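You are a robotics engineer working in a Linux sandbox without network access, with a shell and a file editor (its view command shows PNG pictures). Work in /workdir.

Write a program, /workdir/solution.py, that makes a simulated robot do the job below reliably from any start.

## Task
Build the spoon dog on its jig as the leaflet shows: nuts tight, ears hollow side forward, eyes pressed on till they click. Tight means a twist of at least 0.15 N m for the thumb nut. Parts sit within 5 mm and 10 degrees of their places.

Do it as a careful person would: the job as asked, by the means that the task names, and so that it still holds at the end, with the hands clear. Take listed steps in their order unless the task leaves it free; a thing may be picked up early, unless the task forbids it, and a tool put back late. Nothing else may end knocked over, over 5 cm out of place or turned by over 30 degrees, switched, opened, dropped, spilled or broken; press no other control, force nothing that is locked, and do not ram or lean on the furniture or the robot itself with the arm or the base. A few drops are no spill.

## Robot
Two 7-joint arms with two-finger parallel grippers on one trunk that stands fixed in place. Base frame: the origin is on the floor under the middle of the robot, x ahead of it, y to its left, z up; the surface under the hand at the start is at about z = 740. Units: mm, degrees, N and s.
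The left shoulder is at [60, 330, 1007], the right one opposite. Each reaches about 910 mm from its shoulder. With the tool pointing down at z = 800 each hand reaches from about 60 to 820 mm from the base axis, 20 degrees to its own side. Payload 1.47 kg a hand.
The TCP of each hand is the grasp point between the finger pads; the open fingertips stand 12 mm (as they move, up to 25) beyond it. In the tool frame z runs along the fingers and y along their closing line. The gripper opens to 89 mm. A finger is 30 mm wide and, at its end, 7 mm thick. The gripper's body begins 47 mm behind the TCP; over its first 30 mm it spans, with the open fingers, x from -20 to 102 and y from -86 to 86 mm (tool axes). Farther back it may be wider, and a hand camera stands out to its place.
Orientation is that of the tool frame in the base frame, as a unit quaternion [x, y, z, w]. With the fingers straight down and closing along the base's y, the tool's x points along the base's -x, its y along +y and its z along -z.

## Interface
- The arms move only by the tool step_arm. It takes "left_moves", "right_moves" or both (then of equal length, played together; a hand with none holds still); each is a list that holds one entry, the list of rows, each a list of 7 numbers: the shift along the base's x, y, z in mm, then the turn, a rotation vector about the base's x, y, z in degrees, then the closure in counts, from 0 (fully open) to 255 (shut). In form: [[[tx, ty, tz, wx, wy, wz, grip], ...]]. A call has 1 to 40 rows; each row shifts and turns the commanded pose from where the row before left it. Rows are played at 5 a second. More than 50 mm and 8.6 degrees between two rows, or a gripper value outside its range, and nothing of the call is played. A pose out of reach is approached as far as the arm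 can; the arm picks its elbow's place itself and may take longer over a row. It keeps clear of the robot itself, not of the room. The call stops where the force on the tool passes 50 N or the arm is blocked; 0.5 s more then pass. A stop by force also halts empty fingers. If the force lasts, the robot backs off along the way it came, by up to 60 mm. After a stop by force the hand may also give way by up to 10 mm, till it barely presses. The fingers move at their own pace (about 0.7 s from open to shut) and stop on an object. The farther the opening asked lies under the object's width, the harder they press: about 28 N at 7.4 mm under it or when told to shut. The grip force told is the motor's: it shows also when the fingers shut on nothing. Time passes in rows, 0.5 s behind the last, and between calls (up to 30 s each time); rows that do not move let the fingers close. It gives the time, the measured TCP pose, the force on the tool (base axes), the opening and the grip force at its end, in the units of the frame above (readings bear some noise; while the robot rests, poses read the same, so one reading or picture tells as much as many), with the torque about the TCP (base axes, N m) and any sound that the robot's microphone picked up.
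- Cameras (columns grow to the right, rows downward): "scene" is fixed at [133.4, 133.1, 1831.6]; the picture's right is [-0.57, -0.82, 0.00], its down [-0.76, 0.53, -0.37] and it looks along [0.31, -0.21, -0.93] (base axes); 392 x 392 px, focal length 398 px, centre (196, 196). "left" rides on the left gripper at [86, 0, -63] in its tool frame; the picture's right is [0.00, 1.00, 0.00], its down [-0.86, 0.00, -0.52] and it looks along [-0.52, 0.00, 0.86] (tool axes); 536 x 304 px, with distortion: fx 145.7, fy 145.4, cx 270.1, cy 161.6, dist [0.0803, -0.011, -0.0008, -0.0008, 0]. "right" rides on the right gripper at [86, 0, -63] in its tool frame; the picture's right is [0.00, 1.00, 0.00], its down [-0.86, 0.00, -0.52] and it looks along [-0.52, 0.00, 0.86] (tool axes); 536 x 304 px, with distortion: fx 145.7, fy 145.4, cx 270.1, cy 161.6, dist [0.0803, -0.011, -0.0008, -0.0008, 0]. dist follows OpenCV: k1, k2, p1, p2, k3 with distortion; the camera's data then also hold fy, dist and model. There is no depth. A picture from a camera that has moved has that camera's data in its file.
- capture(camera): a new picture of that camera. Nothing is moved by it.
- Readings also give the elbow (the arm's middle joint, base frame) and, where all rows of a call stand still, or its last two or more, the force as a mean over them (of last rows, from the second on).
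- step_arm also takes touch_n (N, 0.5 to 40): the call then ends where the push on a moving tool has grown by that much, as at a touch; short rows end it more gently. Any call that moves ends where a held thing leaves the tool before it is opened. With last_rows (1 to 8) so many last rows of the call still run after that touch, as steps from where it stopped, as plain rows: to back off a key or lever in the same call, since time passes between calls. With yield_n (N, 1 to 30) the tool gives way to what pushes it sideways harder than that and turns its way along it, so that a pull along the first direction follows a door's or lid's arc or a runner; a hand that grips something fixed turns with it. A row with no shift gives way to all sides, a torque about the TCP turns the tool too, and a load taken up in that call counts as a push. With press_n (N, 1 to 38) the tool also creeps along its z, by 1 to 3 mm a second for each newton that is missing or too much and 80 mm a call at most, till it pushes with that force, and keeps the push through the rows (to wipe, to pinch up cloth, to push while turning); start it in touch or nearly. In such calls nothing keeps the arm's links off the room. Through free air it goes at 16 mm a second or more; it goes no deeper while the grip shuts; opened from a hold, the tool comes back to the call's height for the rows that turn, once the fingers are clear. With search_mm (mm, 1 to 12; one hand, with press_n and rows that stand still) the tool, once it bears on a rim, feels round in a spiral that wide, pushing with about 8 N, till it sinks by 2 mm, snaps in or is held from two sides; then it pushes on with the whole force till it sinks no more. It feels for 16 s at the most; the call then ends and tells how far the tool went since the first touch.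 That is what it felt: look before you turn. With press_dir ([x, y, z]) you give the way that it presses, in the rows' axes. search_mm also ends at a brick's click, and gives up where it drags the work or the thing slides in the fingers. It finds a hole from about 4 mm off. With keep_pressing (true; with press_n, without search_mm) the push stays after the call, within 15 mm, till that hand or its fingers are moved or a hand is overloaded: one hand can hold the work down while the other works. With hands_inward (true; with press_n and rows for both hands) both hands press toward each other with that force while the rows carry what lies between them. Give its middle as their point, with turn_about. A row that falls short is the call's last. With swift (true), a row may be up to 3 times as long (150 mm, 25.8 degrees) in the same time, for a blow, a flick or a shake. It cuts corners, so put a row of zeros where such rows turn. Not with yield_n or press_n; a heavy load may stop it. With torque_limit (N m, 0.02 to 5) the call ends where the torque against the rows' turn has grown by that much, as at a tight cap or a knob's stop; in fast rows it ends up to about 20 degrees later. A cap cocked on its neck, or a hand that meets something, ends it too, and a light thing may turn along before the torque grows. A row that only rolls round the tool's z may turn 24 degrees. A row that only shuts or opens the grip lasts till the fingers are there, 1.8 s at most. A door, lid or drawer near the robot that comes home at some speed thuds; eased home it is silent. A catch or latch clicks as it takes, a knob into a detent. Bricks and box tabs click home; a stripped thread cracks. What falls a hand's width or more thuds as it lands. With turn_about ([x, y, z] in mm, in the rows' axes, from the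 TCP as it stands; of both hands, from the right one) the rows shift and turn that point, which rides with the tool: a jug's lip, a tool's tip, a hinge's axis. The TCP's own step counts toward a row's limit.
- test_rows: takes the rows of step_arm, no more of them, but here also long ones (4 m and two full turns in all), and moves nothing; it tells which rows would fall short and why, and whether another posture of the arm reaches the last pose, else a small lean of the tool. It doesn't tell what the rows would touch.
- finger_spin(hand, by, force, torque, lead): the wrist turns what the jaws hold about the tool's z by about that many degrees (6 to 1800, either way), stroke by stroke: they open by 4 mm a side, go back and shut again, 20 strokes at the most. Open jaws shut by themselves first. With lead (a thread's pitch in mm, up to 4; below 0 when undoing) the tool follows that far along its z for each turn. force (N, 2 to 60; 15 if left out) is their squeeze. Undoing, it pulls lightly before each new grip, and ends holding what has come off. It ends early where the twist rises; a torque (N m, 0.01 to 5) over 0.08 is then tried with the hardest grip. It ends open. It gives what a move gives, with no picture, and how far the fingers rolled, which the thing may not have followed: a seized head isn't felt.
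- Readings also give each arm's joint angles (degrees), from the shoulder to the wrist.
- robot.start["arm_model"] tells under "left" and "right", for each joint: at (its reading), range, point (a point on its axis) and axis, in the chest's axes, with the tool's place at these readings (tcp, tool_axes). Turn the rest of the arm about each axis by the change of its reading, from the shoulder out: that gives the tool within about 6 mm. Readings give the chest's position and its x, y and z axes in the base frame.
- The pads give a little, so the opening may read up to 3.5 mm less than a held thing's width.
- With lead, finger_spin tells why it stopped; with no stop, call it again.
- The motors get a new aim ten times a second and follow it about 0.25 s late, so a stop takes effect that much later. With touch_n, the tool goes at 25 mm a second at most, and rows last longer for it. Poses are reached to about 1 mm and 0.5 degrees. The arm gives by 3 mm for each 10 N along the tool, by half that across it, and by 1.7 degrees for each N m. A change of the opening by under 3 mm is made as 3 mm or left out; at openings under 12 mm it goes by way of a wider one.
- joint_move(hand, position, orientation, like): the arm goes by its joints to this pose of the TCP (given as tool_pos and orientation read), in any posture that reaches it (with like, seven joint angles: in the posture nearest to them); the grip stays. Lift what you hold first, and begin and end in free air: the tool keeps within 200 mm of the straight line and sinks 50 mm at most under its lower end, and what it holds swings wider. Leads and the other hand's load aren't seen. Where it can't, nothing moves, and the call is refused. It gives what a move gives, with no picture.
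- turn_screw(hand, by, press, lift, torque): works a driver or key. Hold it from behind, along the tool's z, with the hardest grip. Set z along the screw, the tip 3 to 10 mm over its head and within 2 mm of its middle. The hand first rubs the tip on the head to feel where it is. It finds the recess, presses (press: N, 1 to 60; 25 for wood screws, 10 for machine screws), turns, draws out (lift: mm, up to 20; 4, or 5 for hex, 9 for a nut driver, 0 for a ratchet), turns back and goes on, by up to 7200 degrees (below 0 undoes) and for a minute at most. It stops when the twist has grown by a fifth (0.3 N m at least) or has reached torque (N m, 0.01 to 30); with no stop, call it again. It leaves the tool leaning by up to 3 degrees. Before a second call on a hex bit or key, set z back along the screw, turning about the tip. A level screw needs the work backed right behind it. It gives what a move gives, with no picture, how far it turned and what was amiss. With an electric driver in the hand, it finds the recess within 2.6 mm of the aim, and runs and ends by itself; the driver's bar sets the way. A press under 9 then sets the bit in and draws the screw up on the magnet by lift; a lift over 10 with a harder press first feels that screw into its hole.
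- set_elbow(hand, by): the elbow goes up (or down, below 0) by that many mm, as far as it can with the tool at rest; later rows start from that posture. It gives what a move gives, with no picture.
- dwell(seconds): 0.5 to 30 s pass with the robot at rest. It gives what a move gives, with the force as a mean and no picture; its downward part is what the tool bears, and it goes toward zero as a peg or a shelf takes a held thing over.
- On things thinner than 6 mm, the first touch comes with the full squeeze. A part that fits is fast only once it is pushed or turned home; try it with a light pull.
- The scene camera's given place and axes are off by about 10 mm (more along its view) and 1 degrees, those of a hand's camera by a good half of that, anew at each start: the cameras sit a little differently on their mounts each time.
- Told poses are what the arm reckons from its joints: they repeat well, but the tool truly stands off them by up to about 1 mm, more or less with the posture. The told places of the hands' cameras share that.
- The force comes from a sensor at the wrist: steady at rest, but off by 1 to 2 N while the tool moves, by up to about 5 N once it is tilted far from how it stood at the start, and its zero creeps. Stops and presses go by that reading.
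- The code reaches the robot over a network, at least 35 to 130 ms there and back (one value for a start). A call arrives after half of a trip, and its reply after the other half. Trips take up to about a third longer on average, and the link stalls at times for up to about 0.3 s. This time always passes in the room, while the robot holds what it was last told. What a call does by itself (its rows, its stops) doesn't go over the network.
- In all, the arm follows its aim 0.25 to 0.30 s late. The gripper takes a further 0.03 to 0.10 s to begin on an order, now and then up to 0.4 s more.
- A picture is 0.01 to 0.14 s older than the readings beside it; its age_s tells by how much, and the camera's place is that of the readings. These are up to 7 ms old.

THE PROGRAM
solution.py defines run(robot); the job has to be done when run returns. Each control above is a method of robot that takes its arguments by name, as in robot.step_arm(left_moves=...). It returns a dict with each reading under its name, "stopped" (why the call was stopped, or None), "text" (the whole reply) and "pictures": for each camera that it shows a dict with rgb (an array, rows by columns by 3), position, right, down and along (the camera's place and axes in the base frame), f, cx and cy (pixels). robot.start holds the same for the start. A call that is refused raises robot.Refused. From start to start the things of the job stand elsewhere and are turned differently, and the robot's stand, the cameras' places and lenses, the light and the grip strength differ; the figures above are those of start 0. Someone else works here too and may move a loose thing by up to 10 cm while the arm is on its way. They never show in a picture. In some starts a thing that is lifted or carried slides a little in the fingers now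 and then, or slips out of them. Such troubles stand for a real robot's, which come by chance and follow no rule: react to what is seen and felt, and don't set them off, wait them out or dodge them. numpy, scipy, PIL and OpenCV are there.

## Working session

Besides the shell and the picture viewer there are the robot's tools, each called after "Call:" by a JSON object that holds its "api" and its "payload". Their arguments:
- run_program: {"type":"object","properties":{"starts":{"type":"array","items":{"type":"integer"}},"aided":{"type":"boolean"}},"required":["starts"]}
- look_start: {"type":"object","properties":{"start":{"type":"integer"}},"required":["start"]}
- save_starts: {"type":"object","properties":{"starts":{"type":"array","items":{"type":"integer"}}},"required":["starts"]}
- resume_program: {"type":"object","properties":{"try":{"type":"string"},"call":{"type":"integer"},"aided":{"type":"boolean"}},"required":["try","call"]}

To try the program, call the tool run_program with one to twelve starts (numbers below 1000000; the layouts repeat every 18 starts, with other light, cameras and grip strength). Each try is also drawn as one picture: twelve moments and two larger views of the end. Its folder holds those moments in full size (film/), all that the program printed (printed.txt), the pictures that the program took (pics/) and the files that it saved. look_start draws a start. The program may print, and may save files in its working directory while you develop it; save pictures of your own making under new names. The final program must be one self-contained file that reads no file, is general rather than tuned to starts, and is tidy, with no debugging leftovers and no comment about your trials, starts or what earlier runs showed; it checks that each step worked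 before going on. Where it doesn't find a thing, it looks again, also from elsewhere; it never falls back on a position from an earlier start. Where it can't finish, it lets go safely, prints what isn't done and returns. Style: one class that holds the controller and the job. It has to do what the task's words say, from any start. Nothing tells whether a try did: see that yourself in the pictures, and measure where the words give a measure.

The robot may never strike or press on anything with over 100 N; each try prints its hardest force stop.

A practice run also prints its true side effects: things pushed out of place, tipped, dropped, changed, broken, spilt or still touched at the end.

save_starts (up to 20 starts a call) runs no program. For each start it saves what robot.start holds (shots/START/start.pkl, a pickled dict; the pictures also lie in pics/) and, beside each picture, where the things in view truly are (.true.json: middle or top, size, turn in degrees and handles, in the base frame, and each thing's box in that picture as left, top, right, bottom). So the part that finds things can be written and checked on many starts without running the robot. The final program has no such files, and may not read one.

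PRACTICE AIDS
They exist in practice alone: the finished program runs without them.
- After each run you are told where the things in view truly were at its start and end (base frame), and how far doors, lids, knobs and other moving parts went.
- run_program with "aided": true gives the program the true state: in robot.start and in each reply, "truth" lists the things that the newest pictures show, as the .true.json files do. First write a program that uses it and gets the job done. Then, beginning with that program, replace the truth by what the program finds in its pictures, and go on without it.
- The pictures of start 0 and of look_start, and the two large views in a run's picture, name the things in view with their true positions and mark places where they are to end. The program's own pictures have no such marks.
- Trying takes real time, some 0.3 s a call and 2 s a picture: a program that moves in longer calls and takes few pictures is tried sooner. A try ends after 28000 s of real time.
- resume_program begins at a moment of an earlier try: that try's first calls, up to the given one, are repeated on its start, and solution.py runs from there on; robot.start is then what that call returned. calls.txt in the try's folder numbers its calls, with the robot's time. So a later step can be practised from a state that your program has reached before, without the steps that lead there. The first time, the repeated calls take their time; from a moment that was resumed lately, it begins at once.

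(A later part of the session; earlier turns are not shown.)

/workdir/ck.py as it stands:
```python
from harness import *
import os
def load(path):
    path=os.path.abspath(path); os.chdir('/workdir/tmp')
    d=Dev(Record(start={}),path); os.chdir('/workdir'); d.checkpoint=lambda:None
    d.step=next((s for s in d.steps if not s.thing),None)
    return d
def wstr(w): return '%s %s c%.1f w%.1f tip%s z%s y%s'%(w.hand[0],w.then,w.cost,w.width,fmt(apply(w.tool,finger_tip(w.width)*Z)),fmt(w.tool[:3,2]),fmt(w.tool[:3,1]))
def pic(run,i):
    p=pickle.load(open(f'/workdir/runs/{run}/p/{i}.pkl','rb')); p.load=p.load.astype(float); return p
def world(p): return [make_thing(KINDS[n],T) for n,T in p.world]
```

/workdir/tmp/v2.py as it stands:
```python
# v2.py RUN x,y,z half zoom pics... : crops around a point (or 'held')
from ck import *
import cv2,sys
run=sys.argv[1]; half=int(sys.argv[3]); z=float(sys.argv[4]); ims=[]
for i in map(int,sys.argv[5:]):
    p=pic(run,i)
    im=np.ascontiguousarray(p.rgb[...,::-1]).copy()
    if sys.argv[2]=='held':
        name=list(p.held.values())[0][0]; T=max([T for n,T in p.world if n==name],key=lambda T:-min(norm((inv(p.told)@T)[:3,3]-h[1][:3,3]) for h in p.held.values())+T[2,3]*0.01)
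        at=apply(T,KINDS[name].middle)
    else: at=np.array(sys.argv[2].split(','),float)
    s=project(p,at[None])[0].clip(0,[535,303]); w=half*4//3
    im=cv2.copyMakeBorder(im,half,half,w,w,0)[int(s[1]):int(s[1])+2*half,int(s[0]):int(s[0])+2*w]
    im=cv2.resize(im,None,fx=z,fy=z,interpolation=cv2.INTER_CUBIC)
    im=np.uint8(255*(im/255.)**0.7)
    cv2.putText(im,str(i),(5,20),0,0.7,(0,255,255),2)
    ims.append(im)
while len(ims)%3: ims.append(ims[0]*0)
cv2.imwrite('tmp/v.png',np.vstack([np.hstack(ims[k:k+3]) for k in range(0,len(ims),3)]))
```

```bash
cd /workdir && ./cl 049_start118 742 752 left | cut -c1-330; echo; for f in runs/0{33,35,40,44,46,47,49}_start*/log.txt; do grep -h "  thread " $f | sed -E 's/.*thread //' | tr '\n' ';' | sed "s|^|$(echo $f | cut -d/ -f2 | sed 's/_start/s/') |"; echo; done | awk '{printf "%s  ", $0; if (NR%2==0) print ""}' | sed 's/True/T/g; s/False/F/g'
```

```text
742 step_arm {} " tool_pos: [671.4, 157.9, 910.4] ft_force: [0.8, 0.5, 0.9] finger_gap: 24.2
743 step_arm {'touch_n': 3.0} " tool_pos: [671.4, 157.7, 906.7] ft_force: [0.8, 0.5, 1.7] finger_gap: 24.2 stopped in row 9 (left hand): the force on the tool changed by as much as was asked; the commanded pose now lies on the row's line, as far along as the tool got"

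744 step_arm {} " tool_pos: [670.3, 152.9, 910.7] ft_force: [0.9, 0.4, 1.0] finger_gap: 24.2
745 step_arm {'touch_n': 3.0} " tool_pos: [670.3, 153.0, 903.6] ft_force: [1.1, 0.6, 1.5] finger_gap: 24.2 stopped in row 10 (left hand): the force on the tool changed by as much as was asked; the commanded pose now lies on the row's line, as far along as the tool got"

746 step_arm {} " tool_pos: [670.1, 152.6, 903.1] ft_force: [-1.3, -0.9, -0.5] finger_gap: 23.8
747 step_arm {'touch_n': 2.2} " tool_pos: [670.5, 153.5, 907.1] ft_force: [0.2, 0.2, -0.3] finger_gap: 23.8 stopped in row 6 (left hand): the force on the tool changed by as much as was asked; the commanded pose now lies on the row's line, as far along as the tool got"

748 step_arm {} " tool_pos: [670.5, 153.5, 906.7] ft_force: [0.6, -0.1, 0.0] finger_gap: 23.8
749 step_arm {} " tool_pos: [670.3, 152.9, 921.0] ft_force: [0.8, 0.5, -1.2] finger_gap: 23.8
751 step_arm {} " tool_pos: [716.1, 128.4, 951.3] ft_force: [1.4, 0.4, 1.6] finger_gap: 23.0

033s36 T 0.20 0.80;T 0.00 0.30;T 0.00 -0.22;  033s37 T 0.00 0.06;T 0.00 0.00;T 0.00 -0.12;  
033s38 T 0.00 0.38;T 0.20 0.49;T 0.10 -0.16;  033s40 F 4.10 3.42;T 0.00 -0.14;  
033s41 T 0.20 1.68;T 0.00 -0.54;T 0.00 0.25;  033s42 T 0.00 -0.06;T 0.00 0.59;T 0.00 -0.04;  
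033s43 T 0.00 1.18;F 4.10 0.49;T 0.00 0.56;T 0.00 -0.14;    
033s45 T 0.30 -0.18;T 0.10 -0.26;T 0.00 0.79;  033s46 T 0.10 0.51;T 0.10 0.64;T 0.00 -0.07;  
033s48 T 0.00 0.13;T 0.00 0.27;T 0.00 0.53;  033s49 T -0.30 0.18;T 0.20 0.09;T 0.00 -0.04;  
035s50 T 0.00 0.97;T 0.00 -0.12;T 0.00 -0.18;    
035s52 T 0.10 0.88;T 0.00 -0.42;T 0.00 1.53;  035s53 T 0.10 -0.29;T 0.10 0.36;T 0.00 0.00;  
035s54 T 0.00 0.29;T 0.00 0.29;T 0.10 0.04;  035s55 T 0.00 -0.09;T 0.00 0.38;T 0.00 -0.41;  
035s56 T 0.00 1.07;T 0.10 1.36;T 0.00 -0.13;  035s57 T 0.00 0.30;T -0.10 0.32;T 0.00 0.03;  
035s58 T 0.00 1.14;F 3.80 -0.06;T 0.00 0.10;T 0.80 1.71;  035s59 T 0.20 0.79;T 0.00 -0.54;T 0.10 0.11;  
035s60 F 3.60 2.90;T 0.00 -0.10;T 0.00 0.13;  035s61 T 0.00 0.18;T 0.00 -0.14;T -0.30 0.93;  
040s62 T 0.00 0.01;T 0.00 0.36;F 5.20 0.13;T 0.10 -0.06;  040s63 T 0.00 0.10;T 0.00 0.16;T 0.00 0.58;  
040s64 T 1.30 2.07;T 0.10 0.40;T -0.10 0.10;  040s65 T 0.00 0.25;T 1.60 2.03;T 0.00 0.56;  
040s66 F 3.90 2.80;T 0.00 0.59;T -0.10 0.37;  040s67 T 0.00 0.35;T 0.00 0.26;F 4.20 0.18;T 0.10 -0.26;  
040s68 F 4.90 0.07;T 0.20 -0.24;T 0.00 0.16;  040s69 T 0.00 0.48;T 0.20 0.57;T 0.00 0.44;  
040s70 T 0.30 0.30;T 1.70 1.37;T 0.00 -0.16;  040s71 T 0.00 -0.53;T 0.30 3.43;T 0.00 0.46;  
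040s72 T 0.40 0.39;T -0.10 0.86;T 0.00 0.24;  040s73 T 0.00 0.26;T 0.10 0.66;T 0.00 0.02;  
044s74 T 0.00 -0.32;T 0.00 0.09;T 0.00 0.48;  044s75 T 0.00 0.03;T 0.00 -0.22;T 0.10 1.30;  
044s76 F 3.50 3.44;T 0.00 -0.68;T 1.30 1.88;  044s77 T 0.20 1.39;T 0.10 -0.22;F 3.90 -0.01;T 0.00 -0.27;  
044s78 T 0.10 0.27;T -0.40 -0.16;  044s79 T 0.10 1.05;T 0.10 0.26;T 0.80 2.94;  
044s80 T 0.00 0.16;T 0.00 -0.14;T 0.00 0.54;  044s81 T 0.00 -0.76;T 0.10 -0.07;T 0.00 0.05;  
044s82 T 0.00 0.24;T 0.30 0.48;T -0.10 0.24;  044s83 F 3.70 3.38;T 0.50 1.06;T 0.00 0.22;  
044s84 T 0.00 0.51;T 0.00 -0.60;T 0.00 -0.06;  044s85 T 0.00 0.01;T 0.00 1.84;T -0.10 0.36;  
    
  047s86 T 0.00 0.25;T 0.00 0.05;T 0.00 0.23;  
047s87 T 0.00 0.14;T 2.80 1.62;T 0.00 -0.28;  047s88 F 4.90 0.27;T 0.00 -0.02;T 0.40 0.71;T 0.00 0.13;  
047s89 T 0.00 -0.36;T 0.00 -0.05;T 0.00 0.79;  047s90 T -0.10 -0.13;T 0.10 1.17;T 1.00 1.76;  
047s91 T 0.30 1.10;T 2.30 1.40;T 0.00 0.46;  047s92 T 0.00 0.45;T 0.30 0.79;T 0.00 0.17;  
047s93 T 0.00 0.12;T 0.10 0.31;T 0.00 0.23;  047s94 F 4.00 2.97;T 0.00 0.21;T 0.10 0.56;  
047s95 T 0.00 0.89;T 0.00 -0.37;T 0.10 0.38;  047s96 T 0.00 0.25;T 0.10 0.13;T 0.00 -0.03;  
047s97 F 3.70 2.53;T 0.00 0.44;T 0.60 1.96;  049s110 T -0.10 0.44;T 0.00 0.58;T -0.10 -0.08;  
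049s111 T 0.00 0.02;T 0.10 0.13;T 0.00 0.25;  049s112 T 0.00 0.35;T 0.30 0.62;T 0.40 1.12;  
049s113 T 0.00 -0.02;T 0.00 -0.45;T -0.10 -0.09;  049s114 T 0.00 0.31;T 0.00 0.12;T 0.00 0.43;  
049s115 T -0.10 0.35;T 0.00 -0.69;T 0.00 0.24;  049s116 T 0.00 0.91;T 0.00 0.22;T 1.90 1.65;  
049s117 T 0.00 0.35;T 0.10 0.04;T 0.00 -0.15;  049s118 T 0.10 0.75;T 3.60 0.85;  
049s119 T 0.00 0.57;T 0.60 0.79;T 0.00 0.35;  049s120 T 0.00 0.65;T 0.00 -0.47;T 0.10 -0.47;  
049s121 F 3.60 3.08;T 0.00 0.49;T 0.00 -0.13;  
```

```bash
cd /workdir && sed -n 365,376p bak/solution_047.py; sed -n 434,442p bak/solution_047.py; sed -n 462,481p bak/solution_047.py; sed -n 513,518p bak/solution_047.py; sed -n 1493,1515p bak/solution_047.py; cat tmp/r4.py; ./py tmp/r4.py 049_start118 "spoon spine" 139 146
```

```text
# ---------------------------------------------------------------- the things

TABLE = 740.0
TABLE_TOP = ((-258.0, 335.0), (-488.0, 462.0))  # from the jig, in the base's axes
TALLEST_PART = 112.0
PLATE = ((-121.1, 147.2), (-64.5, 64.5))
FOOT_MARKS = [(x, y) for x in (-35.1, 75.0) for y in (-31.0, 31.0)]
SHOULDER, HIP, NECK = 0.0, 100.0, -54.0
POST_TOP = 87.4
STEEL, BRASS, BLACK = range(3)  # copper counts as brass
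SPINS = [turn(Z, degrees) for degrees in range(0, 360, 15)]

def jig_kind():
    marks = [paint(circle(48) * [35.1, 19.6, 0] + [x, y, 0]) for x, y in FOOT_MARKS]
    posts = [tube(14.9, 9.0, (0, POST_TOP), x) for x in (SHOULDER, HIP)] + [lathe([(11.8, 0), (11.8, 118.0)], -97.0)]
    guides = [lathe([(9, 0), (9, 3), (3, 7)], x, y) for x in (-31, 79) for y in (-58, 58)]
    guides += [block([(12, 18, 0), (12, 18, 3), (8, 13, 7)], x) for x in (-31, 79)]
    tabs = [box(ends, (-11, 11), (-12, -8)) for ends in ((-139, -121.3), (147.4, 165))]
    return make_kind("jig", join(box(*PLATE, (-12, 0)), *marks, *posts, *guides, *tabs), 3.0, PLATE)


def spine_kind():
    neck = [(-47.6, 0, 36.6, 6.5), (-40.8, 0, 31.1, 4.3), (-35.5, 0, 17.3, 4.1), (-32.1, 0, 12.3, 4.0),
            (-24.2, 0, 5.7, 3.9), (-17.3, 0, 3.1, 4.4), (-5.9, 0, 3.0, 5.6)]
    back = [(6, 0, 2.7, 6.5), (28, 0, 1.4, 7.6), (50, 0, 0.9, 8.8), (73, 0, 1.5, 10.8), (95, 0, 2.9, 12.7),
            (128.2, 0, 3.2, 10.1)]
    stud = [(6.4, -9.9), (7.9, -9.1), (7.9, 0), (18, 0), (18, 6), (5.8, 6), (5.8, 25.3), (5.6, 36), (3.6, 37)]
    mesh = join(moved(shift(-95.3, 0, 42) @ turn(X, 180), bowl(70.8, 41.0, 11.4)), strip(neck, 2.6), strip(back, 2.4),
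                lathe(stud, SHOULDER), lathe(stud, HIP), lathe([(17, 36), (17, 42)], NECK),
                block([(6.1, 6.1, 42), (6.1, 6.1, 56.7)], NECK), lathe([(5.6, 56.7), (5.6, 66.2), (3.6, 67.2)], NECK),
                chamfered_socket((6.5, 10.1), (3.7, 8.2), (5, 17.7), 122.0))
    grips = [grip((x - 12, 0, 1.2), (x + 12, 0, 1.2), way, width, cost + far)
             for x, across, far in ((28, 9.5, 0.5), (50, 11.1, 2.0), (72, 12.8, 4.5))
             for way, width, cost in ((Y, across, 1.8), (Z, 3.0, 0.0))]
    grips += [grip((x, 0, 8), (x, 0, 24), way, 5.8, cost)
              for x, cost in ((SHOULDER, 0.5), (HIP, 8.0)) for way in (X, Y)]
    grips += [grip((NECK, 0, 44), (NECK, 0, 56), way, 6.1, 2.0) for way in (X, Y)]
    grips += [grip((-96, 0, 41.5), (-82, 0, 41.5), Y, 41.0, 7.0)]
    return make_kind("spine", mesh, grips=grips, leaning=[turn(X, roll) for roll in (-95, -55, -30, 30, 55, 95)])


def nut_kind():
    mesh = lathe([(7, 0), (13.9, 0), (13.9, 9), (23.2, 9), (23.2, 17), (21.1, 18), (7, 18)], closed=True)
    grips = [grip((0, 0, 9.5), (0, 0, 17), X, 23.0), grip((0, 0, 0.5), (0, 0, 8.5), X, 14.0, 0.5)]
    return make_kind("nut", mesh, 1.8, grips=grips, likes=SPINS, colour=BRASS)


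def make_step(name, kind, support, seat, entry, play, finish="rest"):
    """A part's seat on its support, how far it goes from where the two first overlap, and by how much it may
    miss the way in. Within `inside` of its seat it has surely found that way."""
    return Record(name=name, kind=kind, support=support, seat=shift(seat), entry=entry, play=play, finish=finish,
                  inside=7.5 if finish == "screw" else entry - 3.8, thing=None, fast=False)


def leaflet_steps():
    studs = (("shoulder", SHOULDER), ("hip", HIP))
    steps = [make_step("spine", SPINE, JIG, (0, 0, POST_TOP), 10.0, 0.8)]
    steps += [make_step(kind.name, kind, SPINE, (HIP if hind else SHOULDER, 0, -POST_TOP), 22.5 if left else 30.5, 1.3)
              for (hind, left), kind in LEGS.items()]
    steps += [make_step(f"{name} spacer", SPACER, SPINE, (x, 0, 22.4), 14.6, 1.3) for name, x in studs]
    steps += [make_step(f"{name} nut", NUT, SPINE, (x, 0, 28.4), 8.6, 1.2, "screw") for name, x in studs]
    steps += [make_step("tail", TAIL, SPINE, (122, 0, 5.7), 12.0, 0.8),
              make_step("tongue", TONGUE, SPINE, (NECK, 0, 42), 25.2, 1.3),
              make_step("skull", SKULL, SPINE, (NECK, 0, 48.8), 18.4, 1.3),
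              make_step("neck nut", NUT, SPINE, (NECK, 0, 56.9), 10.3, 1.2, "screw")]
    steps += [make_step(f"{side} eye", EYE, SKULL, pin, 4.0, 0.6, "click") for side, pin in zip(HANDS, EYE_PINS)]
    steps += [make_step(f"{side} ear", EAR, SKULL, mouth - 12 * Z, 12.0, 0.8)
              for side, mouth in zip(HANDS, EAR_SOCKETS)]
    return steps

from ck import *
import sys
run=sys.argv[1]; name=sys.argv[2]
last=None
for i in range(int(sys.argv[3]),int(sys.argv[4])):
    try: p=pic(run,i)
    except Exception: continue
    ts=[t for t in (p.truth or []) if name in t['name']]
    s=' | '.join('%s %s %s'%(t['name'],t['centre'],(t['yaw'],t['tilt'])) for t in ts)
    if s and s!=last: print(i,p.hand,fmt(p.told[:3,3]),s); last=s
139 left [671 153 927] spoon spine [670.0, 254.0, 869.0] (-90.0, 0)
142 left [716 128 951] spoon spine [722.0, 158.0, 843.0] (-58.0, 39)
```

```bash
cd /workdir && for r in "033_start43" "035_start58" "040_start62" "044_start77" "047_start88" "047_start97" "049_start121" "047_start87"; do n=$(grep -h "thread F\|thread True 2" runs/$r/log.txt | head -1 | sed -E 's/^\[([0-9]+).*/\1/'); h=$(grep -B12 "thread F\|thread True 2" runs/$r/log.txt | grep -o "way nut [a-z]*" | tail -1 | cut -d' ' -f3); echo "== $r $(grep -h 'thread F\|thread True 2' runs/$r/log.txt | head -1)"; for hh in left right; do ./cl $r $((n-4)) $((n+1)) $hh | grep -v '^$' | sed -E 's/step_arm//; s/stopped in row ([0-9]+).*/STOP\1/; s/tool_pos: \[[^,]*, [^,]*, ([^]]*)\]/z \1/; s/ft_force: \[[^,]*, [^,]*, ([^]]*)\]/fz \1/; s/finger_gap: ([0-9.]+)/g\1/; s/[{}"]//g' | grep "g2[345]" | tr '\n' '|' | cut -c1-420; done; echo; done
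```

```text
== 033_start43 [490 t1150 c134 p145]   thread False 4.10 0.49
486    z 910.7 fz -0.6 g24.2|487  'touch_n': 3.0  z 905.1 fz -0.9 g24.2 STOP9|488    z 906.0 fz -0.4 g24.2|489  'touch_n': 2.2  z 910.4 fz -0.9 g24.2|490    z 910.1 fz -0.9 g24.2|491    z 921.2 fz -0.3 g24.2|

== 035_start58 [500 t1156 c138 p146]   thread False 3.80 -0.06
496    z 912.7 fz -0.6 g24.1|497  'touch_n': 3.0  z 905.6 fz -3.4 g23.5 STOP8|498    z 907.6 fz -0.6 g23.5|499  'touch_n': 2.2  z 911.6 fz -0.4 g23.5|500    z 911.4 fz -0.5 g23.5|501    z 922.9 fz -0.6 g23.5|

== 040_start62 [709 t1728 c168 p208]   thread False 5.20 0.13
705    z 946.8 fz 0.6 g23.7|706  'touch_n': 3.0  z 939.6 fz -1.7 g23.7 STOP9|707    z 941.1 fz 0.9 g23.7|708  'touch_n': 2.2  z 946.5 fz 0.8 g23.7|709    z 946.3 fz 0.8 g23.7|710    z 955.7 fz 0.6 g23.7|

== 044_start77 [616 t1543 c123 p175]   thread False 3.90 -0.01
612    z 950.0 fz -0.4 g23.6|613  'touch_n': 3.0  z 940.7 fz -3.5 g23.9 STOP11|614    z 943.2 fz 0.3 g23.6|615  'touch_n': 2.2  z 947.3 fz 0.0 g23.6|616    z 947.1 fz 0.0 g23.6|617    z 961.5 fz -0.5 g23.6|

== 047_start88 [589 t909 c133 p115]   thread False 4.90 0.27
585    z 910.9 fz -0.6 g24.0|586  'touch_n': 3.0  z 905.3 fz -0.2 g24.0 STOP7|587    z 905.6 fz -0.5 g24.0|588  'touch_n': 2.2  z 910.7 fz -0.8 g24.0|589    z 910.5 fz -0.7 g24.0|590    z 920.8 fz -0.6 g24.0|

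== 047_start97 [626 t935 c161 p128]   thread False 3.70 2.53
622    z 911.5 fz 0.0 g23.7|623  'touch_n': 3.0  z 904.1 fz 0.4 g23.7 STOP9|624    z 903.8 fz -2.4 g23.1|625  'touch_n': 2.2  z 907.5 fz -3.0 g23.1|626    z 907.5 fz -2.9 g23.1|627  'touch_n': np.float64(2.53)  z 903.8 fz -1.6 g23.1|

== 049_start121 [579 t851 c130 p116]   thread False 3.60 3.08
575    z 912.2 fz -1.0 g23.0|576  'touch_n': 3.0  z 904.3 fz -0.4 g23.0 STOP11|577    z 903.8 fz -3.8 g23.8|578  'touch_n': 2.2  z 907.4 fz -4.1 g23.8|579    z 907.4 fz -4.0 g23.8|580  'touch_n': np.float64(3.08)  z 904.3 fz -2.6 g23.0|

== 047_start87 [830 t1218 c164 p153]   thread True 2.80 1.62
826    z 912.0 fz 0.7 g23.6|827  'touch_n': 3.0  z 905.1 fz 0.7 g23.6 STOP8|828    z 905.1 fz -1.4 g23.6|829  'touch_n': 2.2  z 908.1 fz -1.1 g23.6 STOP6|830    z 907.9 fz -0.9 g23.6|831  'touch_n': np.float64(1.62)  z 904.8 fz 1.0 g23.6|
```

```bash
cd /workdir && n=$(grep "TROUBLE the ear slipped" runs/049_start119/log.txt | head -1 | sed -E 's/^\[([0-9]+).*/\1/'); W=150 X="agree\|elbow\|board\|watch\|route\|peck\|at grasp" ./lg 049_start119 $((n-4)) 90 | cut -c1-150; sed -n 2342,2398p bak/solution_047.py
```

```text
[1118 p213] heard thud
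[1118 p213] stopped step_arm stopped in row 4 (left hand): the held thing left the tool; the commanded pose is now the measured one
[1119 p213] TROUBLE the ear slipped out of the fingers
[1131 p216] fell in place? ((0.22 4.79) (0.20 5.55) (0.15 14.56))
[1131 p216] perched? None
[1149 p220] found ((ear 0.75 [413 175 756]))
[1161 p223] closely ear 0.75 0.73 [413 175 756] up [-1.0 0.0 0.1] moved 0.44
[1161 p223]    truth [0.5 0.2 1.4] tilt 82.10 81
[1161 p223] way ear left mount 0.30 width 7.00 tip [1.9 -0.0 30.0] z [0.0 -0.0 -1.0] leans (7 1)
[1172 p226] locate ear 0.58 was 0.62 [4.2 -1.4 -0.5 -1.3 -1.8 0.6]
[1175 p226] closed 7.20 for 7.00 (-0.10 -1.80 -0.50)
[1175 p226] lift 0 8.78 8.78 12.00
[1176 p226] --- mount
[1187 p229] align skull 0.51 685 [-0.2 -0.0 -0.4 1.7 0.2 0.5]
[1199 p231] in hand ear 0 0 0.56 348 [1.5 -0.0 -0.3] [2.7 -0.4 2.5]
[1199 p231]    truth [0.9 0.3 -0.6] tilt 3.22 1
[1202 p231]   in after 1 left ear [-0.1 -0.1 4.1]
[1203 p231]   down [-0.0 -0.1 0.7] True (-0.40 -1.50 0.40)
[1211 p233] inspect left ear 0.50 156 [-0.3 -1.3 0.2] [-1.3 0.7 3.5]
[1211 p233] ===== right ear
[1213 p233] nudge ear right 1.47 [-54.0 0.0 0.0] z [0.4 -0.0 -0.9] x [-0.2 1.0 -0.1]
[1227 p236] locate ear 0.87 was 0.73 [1.6 0.8 -0.2 0.6 -1.3 1.6]
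[1231 p236]   at start False [0.8 -0.8 -0.3]
[1232 p236]   pushed [-60.3 -0.5 0.4] [-0.5 0.0 0.1]
[1235 p236] TROUBLE the ear had to be pushed from where it lay
[1238 p236] tight right 0.84 [0.0 50.6] 900.37
[1260 p240] found ((ear 0.75 [417 175 756]))
[1272 p243] closely ear 0.75 0.74 [417 176 756] up [-1.0 0.0 0.1] moved 0.53
[1272 p243]    truth [-0.0 0.7 1.1] tilt 82.61 81
[1276 p243] nudge ear right 1.84 [-52.2 -14.0 0.0] z [0.4 -0.0 -0.9] x [0.5 0.9 0.2]
[1284 p246] locate ear 0.81 was 0.74 [1.4 0.3 0.3 0.3 -1.2 1.2]
[1288 p246]   at start False [0.1 -0.6 -1.0]
[1289 p246]   pushed [-57.8 -15.6 1.0] [-0.6 -0.3 -0.1]
[1292 p246] TROUBLE the ear had to be pushed from where it lay
[1312 p250] found ((ear 0.58 [425 176 757]))
[1323 p253] closely ear 0.58 0.74 [423 175 756] up [-1.0 0.0 0.1] moved 2.26
[1323 p253]    truth [0.0 1.1 1.1] tilt 82.61 81
[1327 p253] nudge ear right 4.93 [-46.8 -27.0 0.0] z [0.4 0.0 -0.9] x [-0.9 -0.3 -0.4]
[1338 p256] locate ear 0.79 was 0.74 [0.9 1.1 -0.4 0.3 -0.8 0.7]
[1342 p256]   at start True [0.3 1.0 2.0]
[1343 p256]   pushed [-51.4 -30.8 0.6] [-0.6 0.0 0.1]
[1346 p256] TROUBLE the ear had to be pushed from where it lay
[1365 p260] found ((ear 0.66 [425 175 757]))
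[1376 p263] closely ear 0.66 0.65 [425 174 757] up [-1.0 0.0 0.1] moved 0.78
[1376 p263]    truth [-0.5 1.2 1.6] tilt 81.70 81
[1376 p263] nudge ear left 4.76 [-52.2 -14.0 0.0] z [0.5 -0.5 -0.7] x [-0.9 -0.1 -0.5]
[1387 p266] locate ear 0.69 was 0.65 [1.5 1.0 -0.6 -0.2 0.6 1.0]
[1391 p266]   at start False [1.4 0.1 -0.2]
[1392 p266]   pushed [-57.7 -16.1 0.4] [-0.5 -1.5 -0.1]
[1395 p266] TROUBLE the ear had to be pushed from where it lay
[1416 p270] found ((ear 0.68 [391 178 751]))
[1428 p273] closely ear 0.68 0.75 [391 178 751] up [0.9 -0.2 -0.2] moved 0.56
[1428 p273]    truth [-1.7 0.4 4.8] tilt 102.79 104
[1432 p273] nudge ear right 3.30 [-54.0 0.0 0.0] z [0.4 0.0 -0.9] x [-0.9 0.3 -0.4]
[1442 p276] locate ear 0.87 was 0.75 [0.7 -0.9 -0.6 -0.2 0.5 3.0]
[1446 p276]   at start False [0.8 1.1 -0.3]
[1447 p276]   pushed [-59.9 -1.3 -0.6] [-0.5 -0.4 0.0]
[1450 p276] TROUBLE the ear had to be pushed from where it lay
[1466 p280] found ((ear 0.81 [390 180 747]))
[1478 p283] closely ear 0.81 0.81 [388 179 750] up [1.0 -0.2 -0.2] moved 12.28
[1478 p283]    truth [-0.9 0.3 4.2] tilt 100.33 102
[1481 p283] nudge ear right 4.80 [-14.0 52.2 0.0] z [0.3 0.3 -0.9] x [0.1 0.9 0.3]
[1489 p286] locate ear 0.86 was 0.81 [1.0 -0.0 -0.1 0.0 -0.1 0.0]
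[1493 p286]   at start False [0.1 -0.2 -0.3]
[1494 p286]   pushed [-11.0 38.6 0.6] [-0.4 0.2 0.6]
[1497 p286] TROUBLE the ear had to be pushed from where it lay
[1516 p290] found ((ear 0.73 [385 195 743]))
[1529 p293] closely ear 0.73 0.72 [385 195 743] up [-1.0 0.0 0.1] moved 0.41
[1529 p293]    truth [0.4 0.8 0.4] tilt 82.00 81
[1532 p293] nudge ear right 3.76 [-27.0 -46.8 0.0] z [0.3 0.3 -0.9] x [0.1 0.9 0.3]
[1541 p296] locate ear 0.82 was 0.72 [-0.3 -0.3 0.3 0.1 -0.4 0.2]
[1545 p296]   at start False [0.2 0.2 -0.8]
[1546 p296]   pushed [-29.6 -51.9 -1.4] [-0.8 -0.1 0.0]
[1549 p296] TROUBLE the ear had to be pushed from where it lay
[1570 p300] found ((ear 0.69 [376 152 744]))
[1587 p303] closely ear 0.69 0.76 [377 152 744] up [-1.0 0.0 0.1] moved 0.44
[1587 p303]    truth [0.5 0.2 0.5] tilt 81.65 81
[1587 p303] way ear left set down 21.98 width 26.00 tip [2.5 0.0 39.2] z [1.0 0.0 -0.3] leans (7 11)
[1602 p306] locate ear 0.80 was 0.76 [0.4 0.2 -0.6 -0.1 0.7 1.5]
[1605 p306] closed 26.00 for 26.00 (-1.50 -1.70 0.40)
[1605 p306] lift 0 7.96 7.96 11.00
[1606 p306] way ear left set down 17.78 width 26.00 tip [2.8 0.0 39.0] z [1.0 -0.0 -0.3] leans (11)
[1619 p309]   first fit 0.48
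[1619 p309] in hand ear 21 30 0.48 118 [-0.2 0.3 0.1] [0.4 0.6 -0.1]
[1619 p309]    truth [-0.3 0.7 -0.3] tilt 85.48 85
[1621 p309] set down ear [-0.2 -0.3 0.2]
[1624 p309] tight left 7.15 [0.0 1.8] 55.19
[1636 p312] closely ear 0.76 0.75 [311 154 743] up [-1.0 0.0 0.1] moved 1.58
[1636 p312]    truth [-0.4 0.6 0.4] tilt 81.91 81
[1636 p312] way ear right pass 12.36 width 6.20 tip [-0.3 -0.0 -5.1] z [1.0 -0.0 -0.1] leans (0)
    def free_run(self, own, way, points):
        """How far a thing's points can be pushed that way before they meet a step, the points or the table's rim."""
        moved = own + np.arange(0, 55, 3)[:, None, None] * way
        stuck = (cKDTree(points).query(moved, distance_upper_bound=3)[0] < 2.5) | (from_rim(moved, self.jig) < 60)
        stuck = (stuck | (moved[..., 2] < floor_under(moved, self.things, -1.0) - 1)).sum(1)
        return 3 * np.append(stuck > np.minimum.accumulate(stuck) + 3, True).argmax() - 3

    def strokes(self, thing, way):
        """For each hand the best stroke with which its shut fingers push a thing that way."""
        own = apply(thing.pose, thinned(thing.points, 2.5))
        points = self.obstacles(HANDS[0], thing, with_other=False)
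        run, near = self.free_run(own, way, points), around(points, middle_of(thing) + 15 * way)
        if run < 9:
            return
        tools, cost = pushing_poses(own, way, floor_under(own[None, own[:, 2].argmin()], self.things, 0.0)[0])
        starts, free, lengths = shift(-5 * way) @ tools, np.argsort(cost), np.zeros(len(tools))
        for back in (0, 12, 25, 45):
            free = free[self.room(starts[free] @ shift(0, 0, -back), 0, near) > 1.8][:400]
        for length in range(0, run + 1, 3):
            free = free[self.room(shift(length * way) @ tools[free], 0, near) > 1.8]
            lengths[free] = length
        free = np.flatnonzero(lengths >= 9)
        for hand in HANDS if len(free) else ():
            total = cost[free] - lengths[free] / 12 + self.strain(hand, tools[free])
            for poses in (tools[free], starts[free] @ shift(0, 0, -45)):
                total += self.posture_cost(hand, poses, thinned(points, 12.0))[0] / 2
            if np.isfinite(total).any():
                at = free[total.argmin()]
                yield Record(hand=hand, thing=thing, then="nudge", cost=total.min(), start=starts[at],
                             move=lengths[at] * way, push=(lengths[at] + 5) * way)

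    def nudges(self, thing):
        """Ways to push a small thing along the floor, the cheaper the better it can be taken where it ends."""
        tried = sum(way.then == "nudge" and way.thing.kind is thing.kind for way in self.shunned)
        ground = cKDTree(self.obstacles(HANDS[0], thing, with_other=False)[:, :2])
        for spin in SPINS[tried % 2::2] if thing.radius < 30 and tried < 8 else ():
            way = min(self.strokes(thing, spin[:3, 0]), key=lambda way: way.cost, default=None)
            if way:
                before, thing.pose = thing.pose, shift(way.move) @ thing.pose
                set_down(thing, self.things)
                grasps = [each.cost for hand in HANDS for each in self.cheapest(hand, thing, limit=10.0)]
                way.cost += 5 + 0.5 * tried + 0.6 * min(grasps, default=15.0)
                way.cost -= min(ground.query(middle_of(thing)[:2])[0], 50) / 20
                thing.pose = before
                yield way

    def way_out(self, thing):
        """A way to push a thing from where it lies ill, or to take it anyhow and put it down elsewhere."""
        ways = [way for hand in HANDS if not self.holder(thing) for way in self.cheapest(hand, thing, rough=True)]
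        for way in ways:
            way.then = "put down"
        if not self.holder(thing) and all(way.cost > 6 for way in ways):
            ways += self.nudges(thing)
        if not ways:
            raise Lost(thing, f"there is no way to bring the {thing.name} to its place")
        return min(ways, key=lambda way: way.cost)
```

```bash
cd /workdir && sed -n 1448,1466p bak/solution_047.py; sed -n 559,572p bak/solution_047.py; ./py tmp/r4.py 049_start119 "ear" 233 300 | cut -c1-200 | awk 'NR<=40' | sed 's/spoon ear \[45[56].0, 1[78][0-9].0, 922.0\] ([-0-9., ]*)//'
```

```text
def pushing_poses(own, way, floor):
    """Tool poses in which the shut fingers' tips are about to push a thing's points that way along the floor,
    and how ill they do it."""
    across, centre, top = np.cross(Z, way), own.mean(0), own[:, 2].max()
    turns = DOWNWARD[DOWNWARD[:, :3, 2] @ way > -0.4] @ shift(0, 0, -finger_tip(0))
    turns[:, 2, 3] += floor - apply(turns, hand_points(0))[..., 2].min(1)
    offsets = [(side, height) for side in (0, -9, 9) for height in (1.5, 5, 13.5) if height < max(top - floor - 3, 2)]
    tools = np.concatenate([shift(centre * [1, 1, 0] + side * across + height * Z) @ turns for side, height in offsets])
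    backs = np.arange(((centre - own) @ way).max() + 24, 0, -2.0)
    touches = np.array([hand_clearance(shift(-back * way) @ tools, 0, own, 1.0) < 0.5 for back in backs])
    tools[:, :3, 3] -= backs[touches.argmax(0), None] * way
    distance = hand_distance(apply(inv(tools), own).reshape(-1, 3), 0).reshape(len(tools), -1)
    nearest = distance < distance.min(1, keepdims=True) + 0.8
    askew = nearest @ ((own - centre) @ across) / nearest.sum(1) / (own @ across).std()
    cost = (askew / 0.6) ** 2 + np.repeat(np.abs(offsets) @ [0.03, 0.04], len(turns))
    fine = touches.any(0) & ~touches[0] & (cost < 2.5)
    return tools[fine], cost[fine]


def ear_kind():
    mesh = join(moved(shift(-1.6, 0, 36.1) @ turn(Y, 90), bowl(41.8, 25.8, 7.2, wall=0.8)),
                box((-1.1, 1.1), (-3.1, 3.1), (0, 17.1)))
    grips = [grip((1.9, 0, 33), (1.9, 0, 43), X, 7.0), grip((-1.2, 0, 29), (-1.2, 0, 37), Y, 26.0, 2.0),
             grip((0, 0, 2), (0, 0, 13), X, 2.2, 3.0), grip((0, 0, 1), (0, 0, 12), Y, 6.2, 2.5)]
    return make_kind("ear", mesh, 1.6, grips=grips)


JIG, LEAFLET, SPOON_BOARD, FITTINGS_BOARD = jig_kind(), leaflet_kind(), spoon_board_kind(), fittings_board_kind()
SPINE, SPACER, NUT, TAIL, TONGUE = spine_kind(), spacer_kind(), nut_kind(), tail_kind(), tongue_kind()
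SKULL, EYE, EAR = skull_kind(), eye_kind(), ear_kind()
LEGS = {(hind, left): leg_kind(hind, left) for left in (False, True) for hind in (False, True)}
STEADY = (NUT, EYE, SPACER, *LEGS.values())  # the parts that stand upright on a broad base

233 right [413 133 838]  | spoon ear [413.0, 175.0, 755.0] (-120.0, 81)
236 left [286 87.5 896]  | spoon ear [417.0, 175.0, 755.0] (-115.0, 81)
246 left [258 79.1 874]  | spoon ear [423.0, 174.0, 755.0] (-106.0, 81)
256 left [304 92.8 897]  | spoon ear [425.0, 173.0, 755.0] (-104.0, 81)
266 left [293 71.0 897]  | spoon ear [393.0, 178.0, 746.0] (0.0, 104)
276 left [280 107 897]  | spoon ear [389.0, 179.0, 746.0] (9.0, 102)
286 left [276 95.9 863]  | spoon ear [385.0, 194.0, 743.0] (-128.0, 81)
296 left [274 64.3 877]  | spoon ear [376.0, 152.0, 743.0] (-108.0, 81)
```

```bash
cd /workdir && ./py tmp/v2.py 049_start119 413,175,756 45 3 234 235 236 241 242 243; ./cl 049_start119 1228 1234 right | grep -v '^$' | cut -c1-170
```

```text
1228 step_arm {} " tool_pos: [416.7, 182.9, 804.3] ft_force: [-0.5, -0.1, 0.2] finger_gap: 0.0
1229 step_arm {'touch_n': 3.0} " tool_pos: [423.4, 182.6, 788.1] ft_force: [-0.6, 0.0, 0.1] finger_gap: 0.0
1230 step_arm {'touch_n': 3.0} " tool_pos: [424.6, 183.2, 781.4] ft_force: [-0.7, -0.1, 0.3] finger_gap: 0.0
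1231 step_arm {} " tool_pos: [425.2, 182.1, 783.7] ft_force: [-0.4, -0.1, -0.1] finger_gap: 0.0
1232 step_arm {'touch_n': 4.0} " tool_pos: [364.5, 182.2, 784.4] ft_force: [-0.5, 0.0, 0.1] finger_gap: 0.0
1233 step_arm {'touch_n': 4.0} " tool_pos: [426.0, 182.2, 784.0] ft_force: [-0.7, -0.1, 0.1] finger_gap: 0.0
1234 step_arm {} " tool_pos: [409.0, 182.1, 826.0] ft_force: [-0.2, 0.2, 0.1] finger_gap: 0.0
```

View /workdir/tmp/v.png

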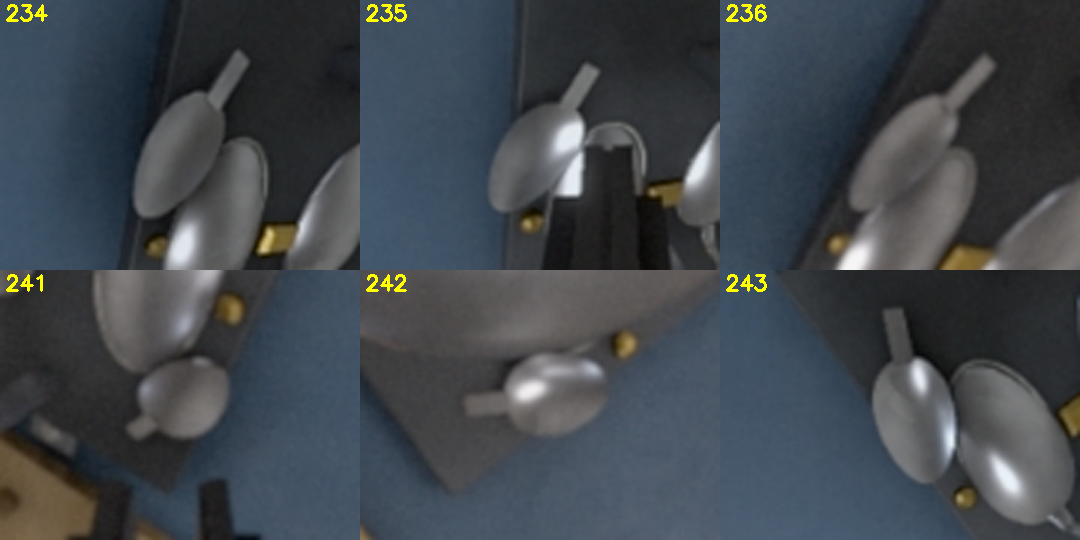

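```bash
cd /workdir && n=$(grep "===== shoulder spacer" runs/049_start110/log.txt | head -1 | sed -E 's/^\[([0-9]+).*/\1/'); W=120 X="agree\|elbow\|board\|watch\|route\|at grasp" ./lg 049_start110 $((n+1)) 58 | sed -E 's/^\[([0-9]+) p[0-9]+\]/\1/' | tr '\n' '|' | sed 's/  */ /g'; echo; grep -n "def start_thread" -A18 src/j_job.py
```

```text
537 locate spacer 0.73 was 0.63 [-0.8 0.3 -0.9 -0.1 0.1 -0.1]|540 closed 17.60 for 18.00 (-0.10 0.00 0.70)|540 lift 0 8.69 8.69 12.00|541 --- mount|550 align spine 0.61 1198 [0.5 -1.1 -1.0 -0.0 -0.0 -0.0]|562 first fit 0.43|562 in hand spacer 0 0 0.64 274 [-1.3 -0.3 -5.4] [3.1 1.3 3.0]|562 truth [2.2 1.1 2.8] tilt 3.34 1|562 --- mount|569 align spine 0.63 1291 [-0.1 -3.6 0.0 0.0 0.0 0.1]|582 in hand spacer 0 0 0.51 193 [-1.0 0.3 1.4] [-0.6 3.7 -0.0]|582 truth [-0.6 -0.1 1.6] tilt 3.36 4|585 peck [0.0 0.0] [-0.0 0.1 17.2]|587 peck [0.9 -1.7] [1.0 -1.7 18.7]|589 peck [0.9 1.5] [0.9 1.8 19.0]|591 peck [-1.7 0.0] [-1.3 0.1 6.1]|591 in after 4 shoulder spacer [-1.3 0.1 6.1]|592 down [-1.1 -0.4 4.2] True (0.50 -0.30 1.30)|593 down [-1.1 -0.3 4.3] True (0.70 -0.50 1.40)|594 down [-1.1 -0.2 4.2] True (0.60 -0.40 1.30)|595 down [-1.1 -0.1 4.2] True (0.40 -0.30 1.40)|596 search [-1.0 -0.5 4.2]|598 down [-1.1 -0.6 4.4] True (1.60 2.90 0.80)|599 down [-1.0 -0.6 4.3] True (2.10 3.80 0.60)|600 down [-1.1 -0.6 4.3] True (1.60 3.10 1.00)|601 search [0.3 -0.4 3.7]|603 TROUBLE the shoulder spacer stays 3.7 mm off its seat|603 --- mount|613 align spine 0.68 1313 [0.7 0.0 -0.1 -0.0 0.0 -0.3]|627 in hand spacer 0 0 0.60 175 [-1.2 -0.2 1.1] [-1.0 0.7 0.3]|627 truth [0.2 0.3 0.3] tilt 1.45 3|630 peck [0.0 0.0] [0.4 -0.4 7.0]|630 in after 1 shoulder spacer [0.4 -0.4 7.0]|631 down [0.7 0.1 3.1] True (0.20 -0.30 1.00)|632 down [0.7 0.1 3.1] True (0.40 -0.10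 0.80)|633 down [0.7 0.1 3.1] True (0.20 -0.10 0.90)|634 down [0.8 0.2 3.1] True (0.20 -0.20 0.70)|635 search [0.6 -0.7 2.7]|637 down [0.2 -0.6 2.8] True (1.60 3.00 0.90)|638 down [0.3 -0.7 2.8] True (1.90 3.20 1.10)|639 down [0.4 -0.6 2.8] False (0.80 2.10 8.10)|641 TROUBLE the shoulder spacer stays 2.8 mm off its seat|641 --- mount|649 align spine 0.67 1340 [0.2 -0.3 0.1 0.0 0.0 0.2]|662 in hand spacer 0 0 0.58 173 [-0.3 0.1 0.2] [-0.9 0.6 0.3]|662 truth [0.6 -0.2 0.2] tilt 1.32 2|665 peck [0.0 0.0] [0.7 0.1 5.6]|665 in after 1 shoulder spacer [0.7 0.1 5.6]|666 down [0.9 -0.1 2.4] True (0.30 0.00 1.00)|667 down [0.9 0.0 2.3] True (0.10 0.10 0.90)|673 inspect shoulder spacer 0.57 119 [-0.8 -0.4 -0.4] [-0.1 2.9 0.3]|673 ===== hip spacer|673 way spacer right mount 6.63 width 18.00 tip [0.0 -10.5 7.9] z [0.0 -0.5 -0.9] leans (31 30)|680 locate spacer 0.68 was 0.65 [0.4 -1.5 -1.7 0.1 -0.0 0.1]|683 closed 18.80 for 18.00 (-0.20 -0.30 0.60)|683 lift 0 0.11 0.11 1.48|684 --- mount|686 tight right 1.28 [0.0 43.4] 616.10|
324:    def start_thread(self, hand, hanging):
325-        """Turns a nut on its stud's tip and tells by a light pull whether the thread has caught: the pull is
326-        stopped, or the dog's weight is added to the force that the nut gave when it hung free."""
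327-        tool, axis = self.tool(hand), shift(middle_of(self.held[hand]))
328-        turns = (25, 50, 75, 50, 25, 0) if self.joints(hand)[6] < -90 else (-25, -50, -75)
329-        tools = [axis @ turn(Z, degrees) @ inv(axis) @ tool for degrees in turns]
330-        self.play(hand, rows_along([tool, *tools], self.grip[hand], 2.0) + self.still(hand))
331-        tool = self.tool(hand)
332-        stopped = self.feel(hand, shift(0, 0, 4.5) @ tool, 2.2, 1.0)
333-        self.play(hand, self.still(hand, 4))
334-        rise, pull = self.tool(hand)[2, 3] - tool[2, 3], hanging - self.force(hand)[2]
335-        self.note("  thread", stopped, rise, pull)
336-        if pull > 1.0:
337-            self.feel(hand, shift(0, 0, -1) @ tool, pull, 1.0)
338-        return pull > 1.0 or stopped and rise < 3
339-
340-    def insert(self, hand, step, goal):
341-        """Puts the held part on its seat, or as far as it goes by hand, from just over it."""
342-        over = shift(0, 0, step.entry + 14) @ goal @ inv(self.held[hand].in_hand)
```

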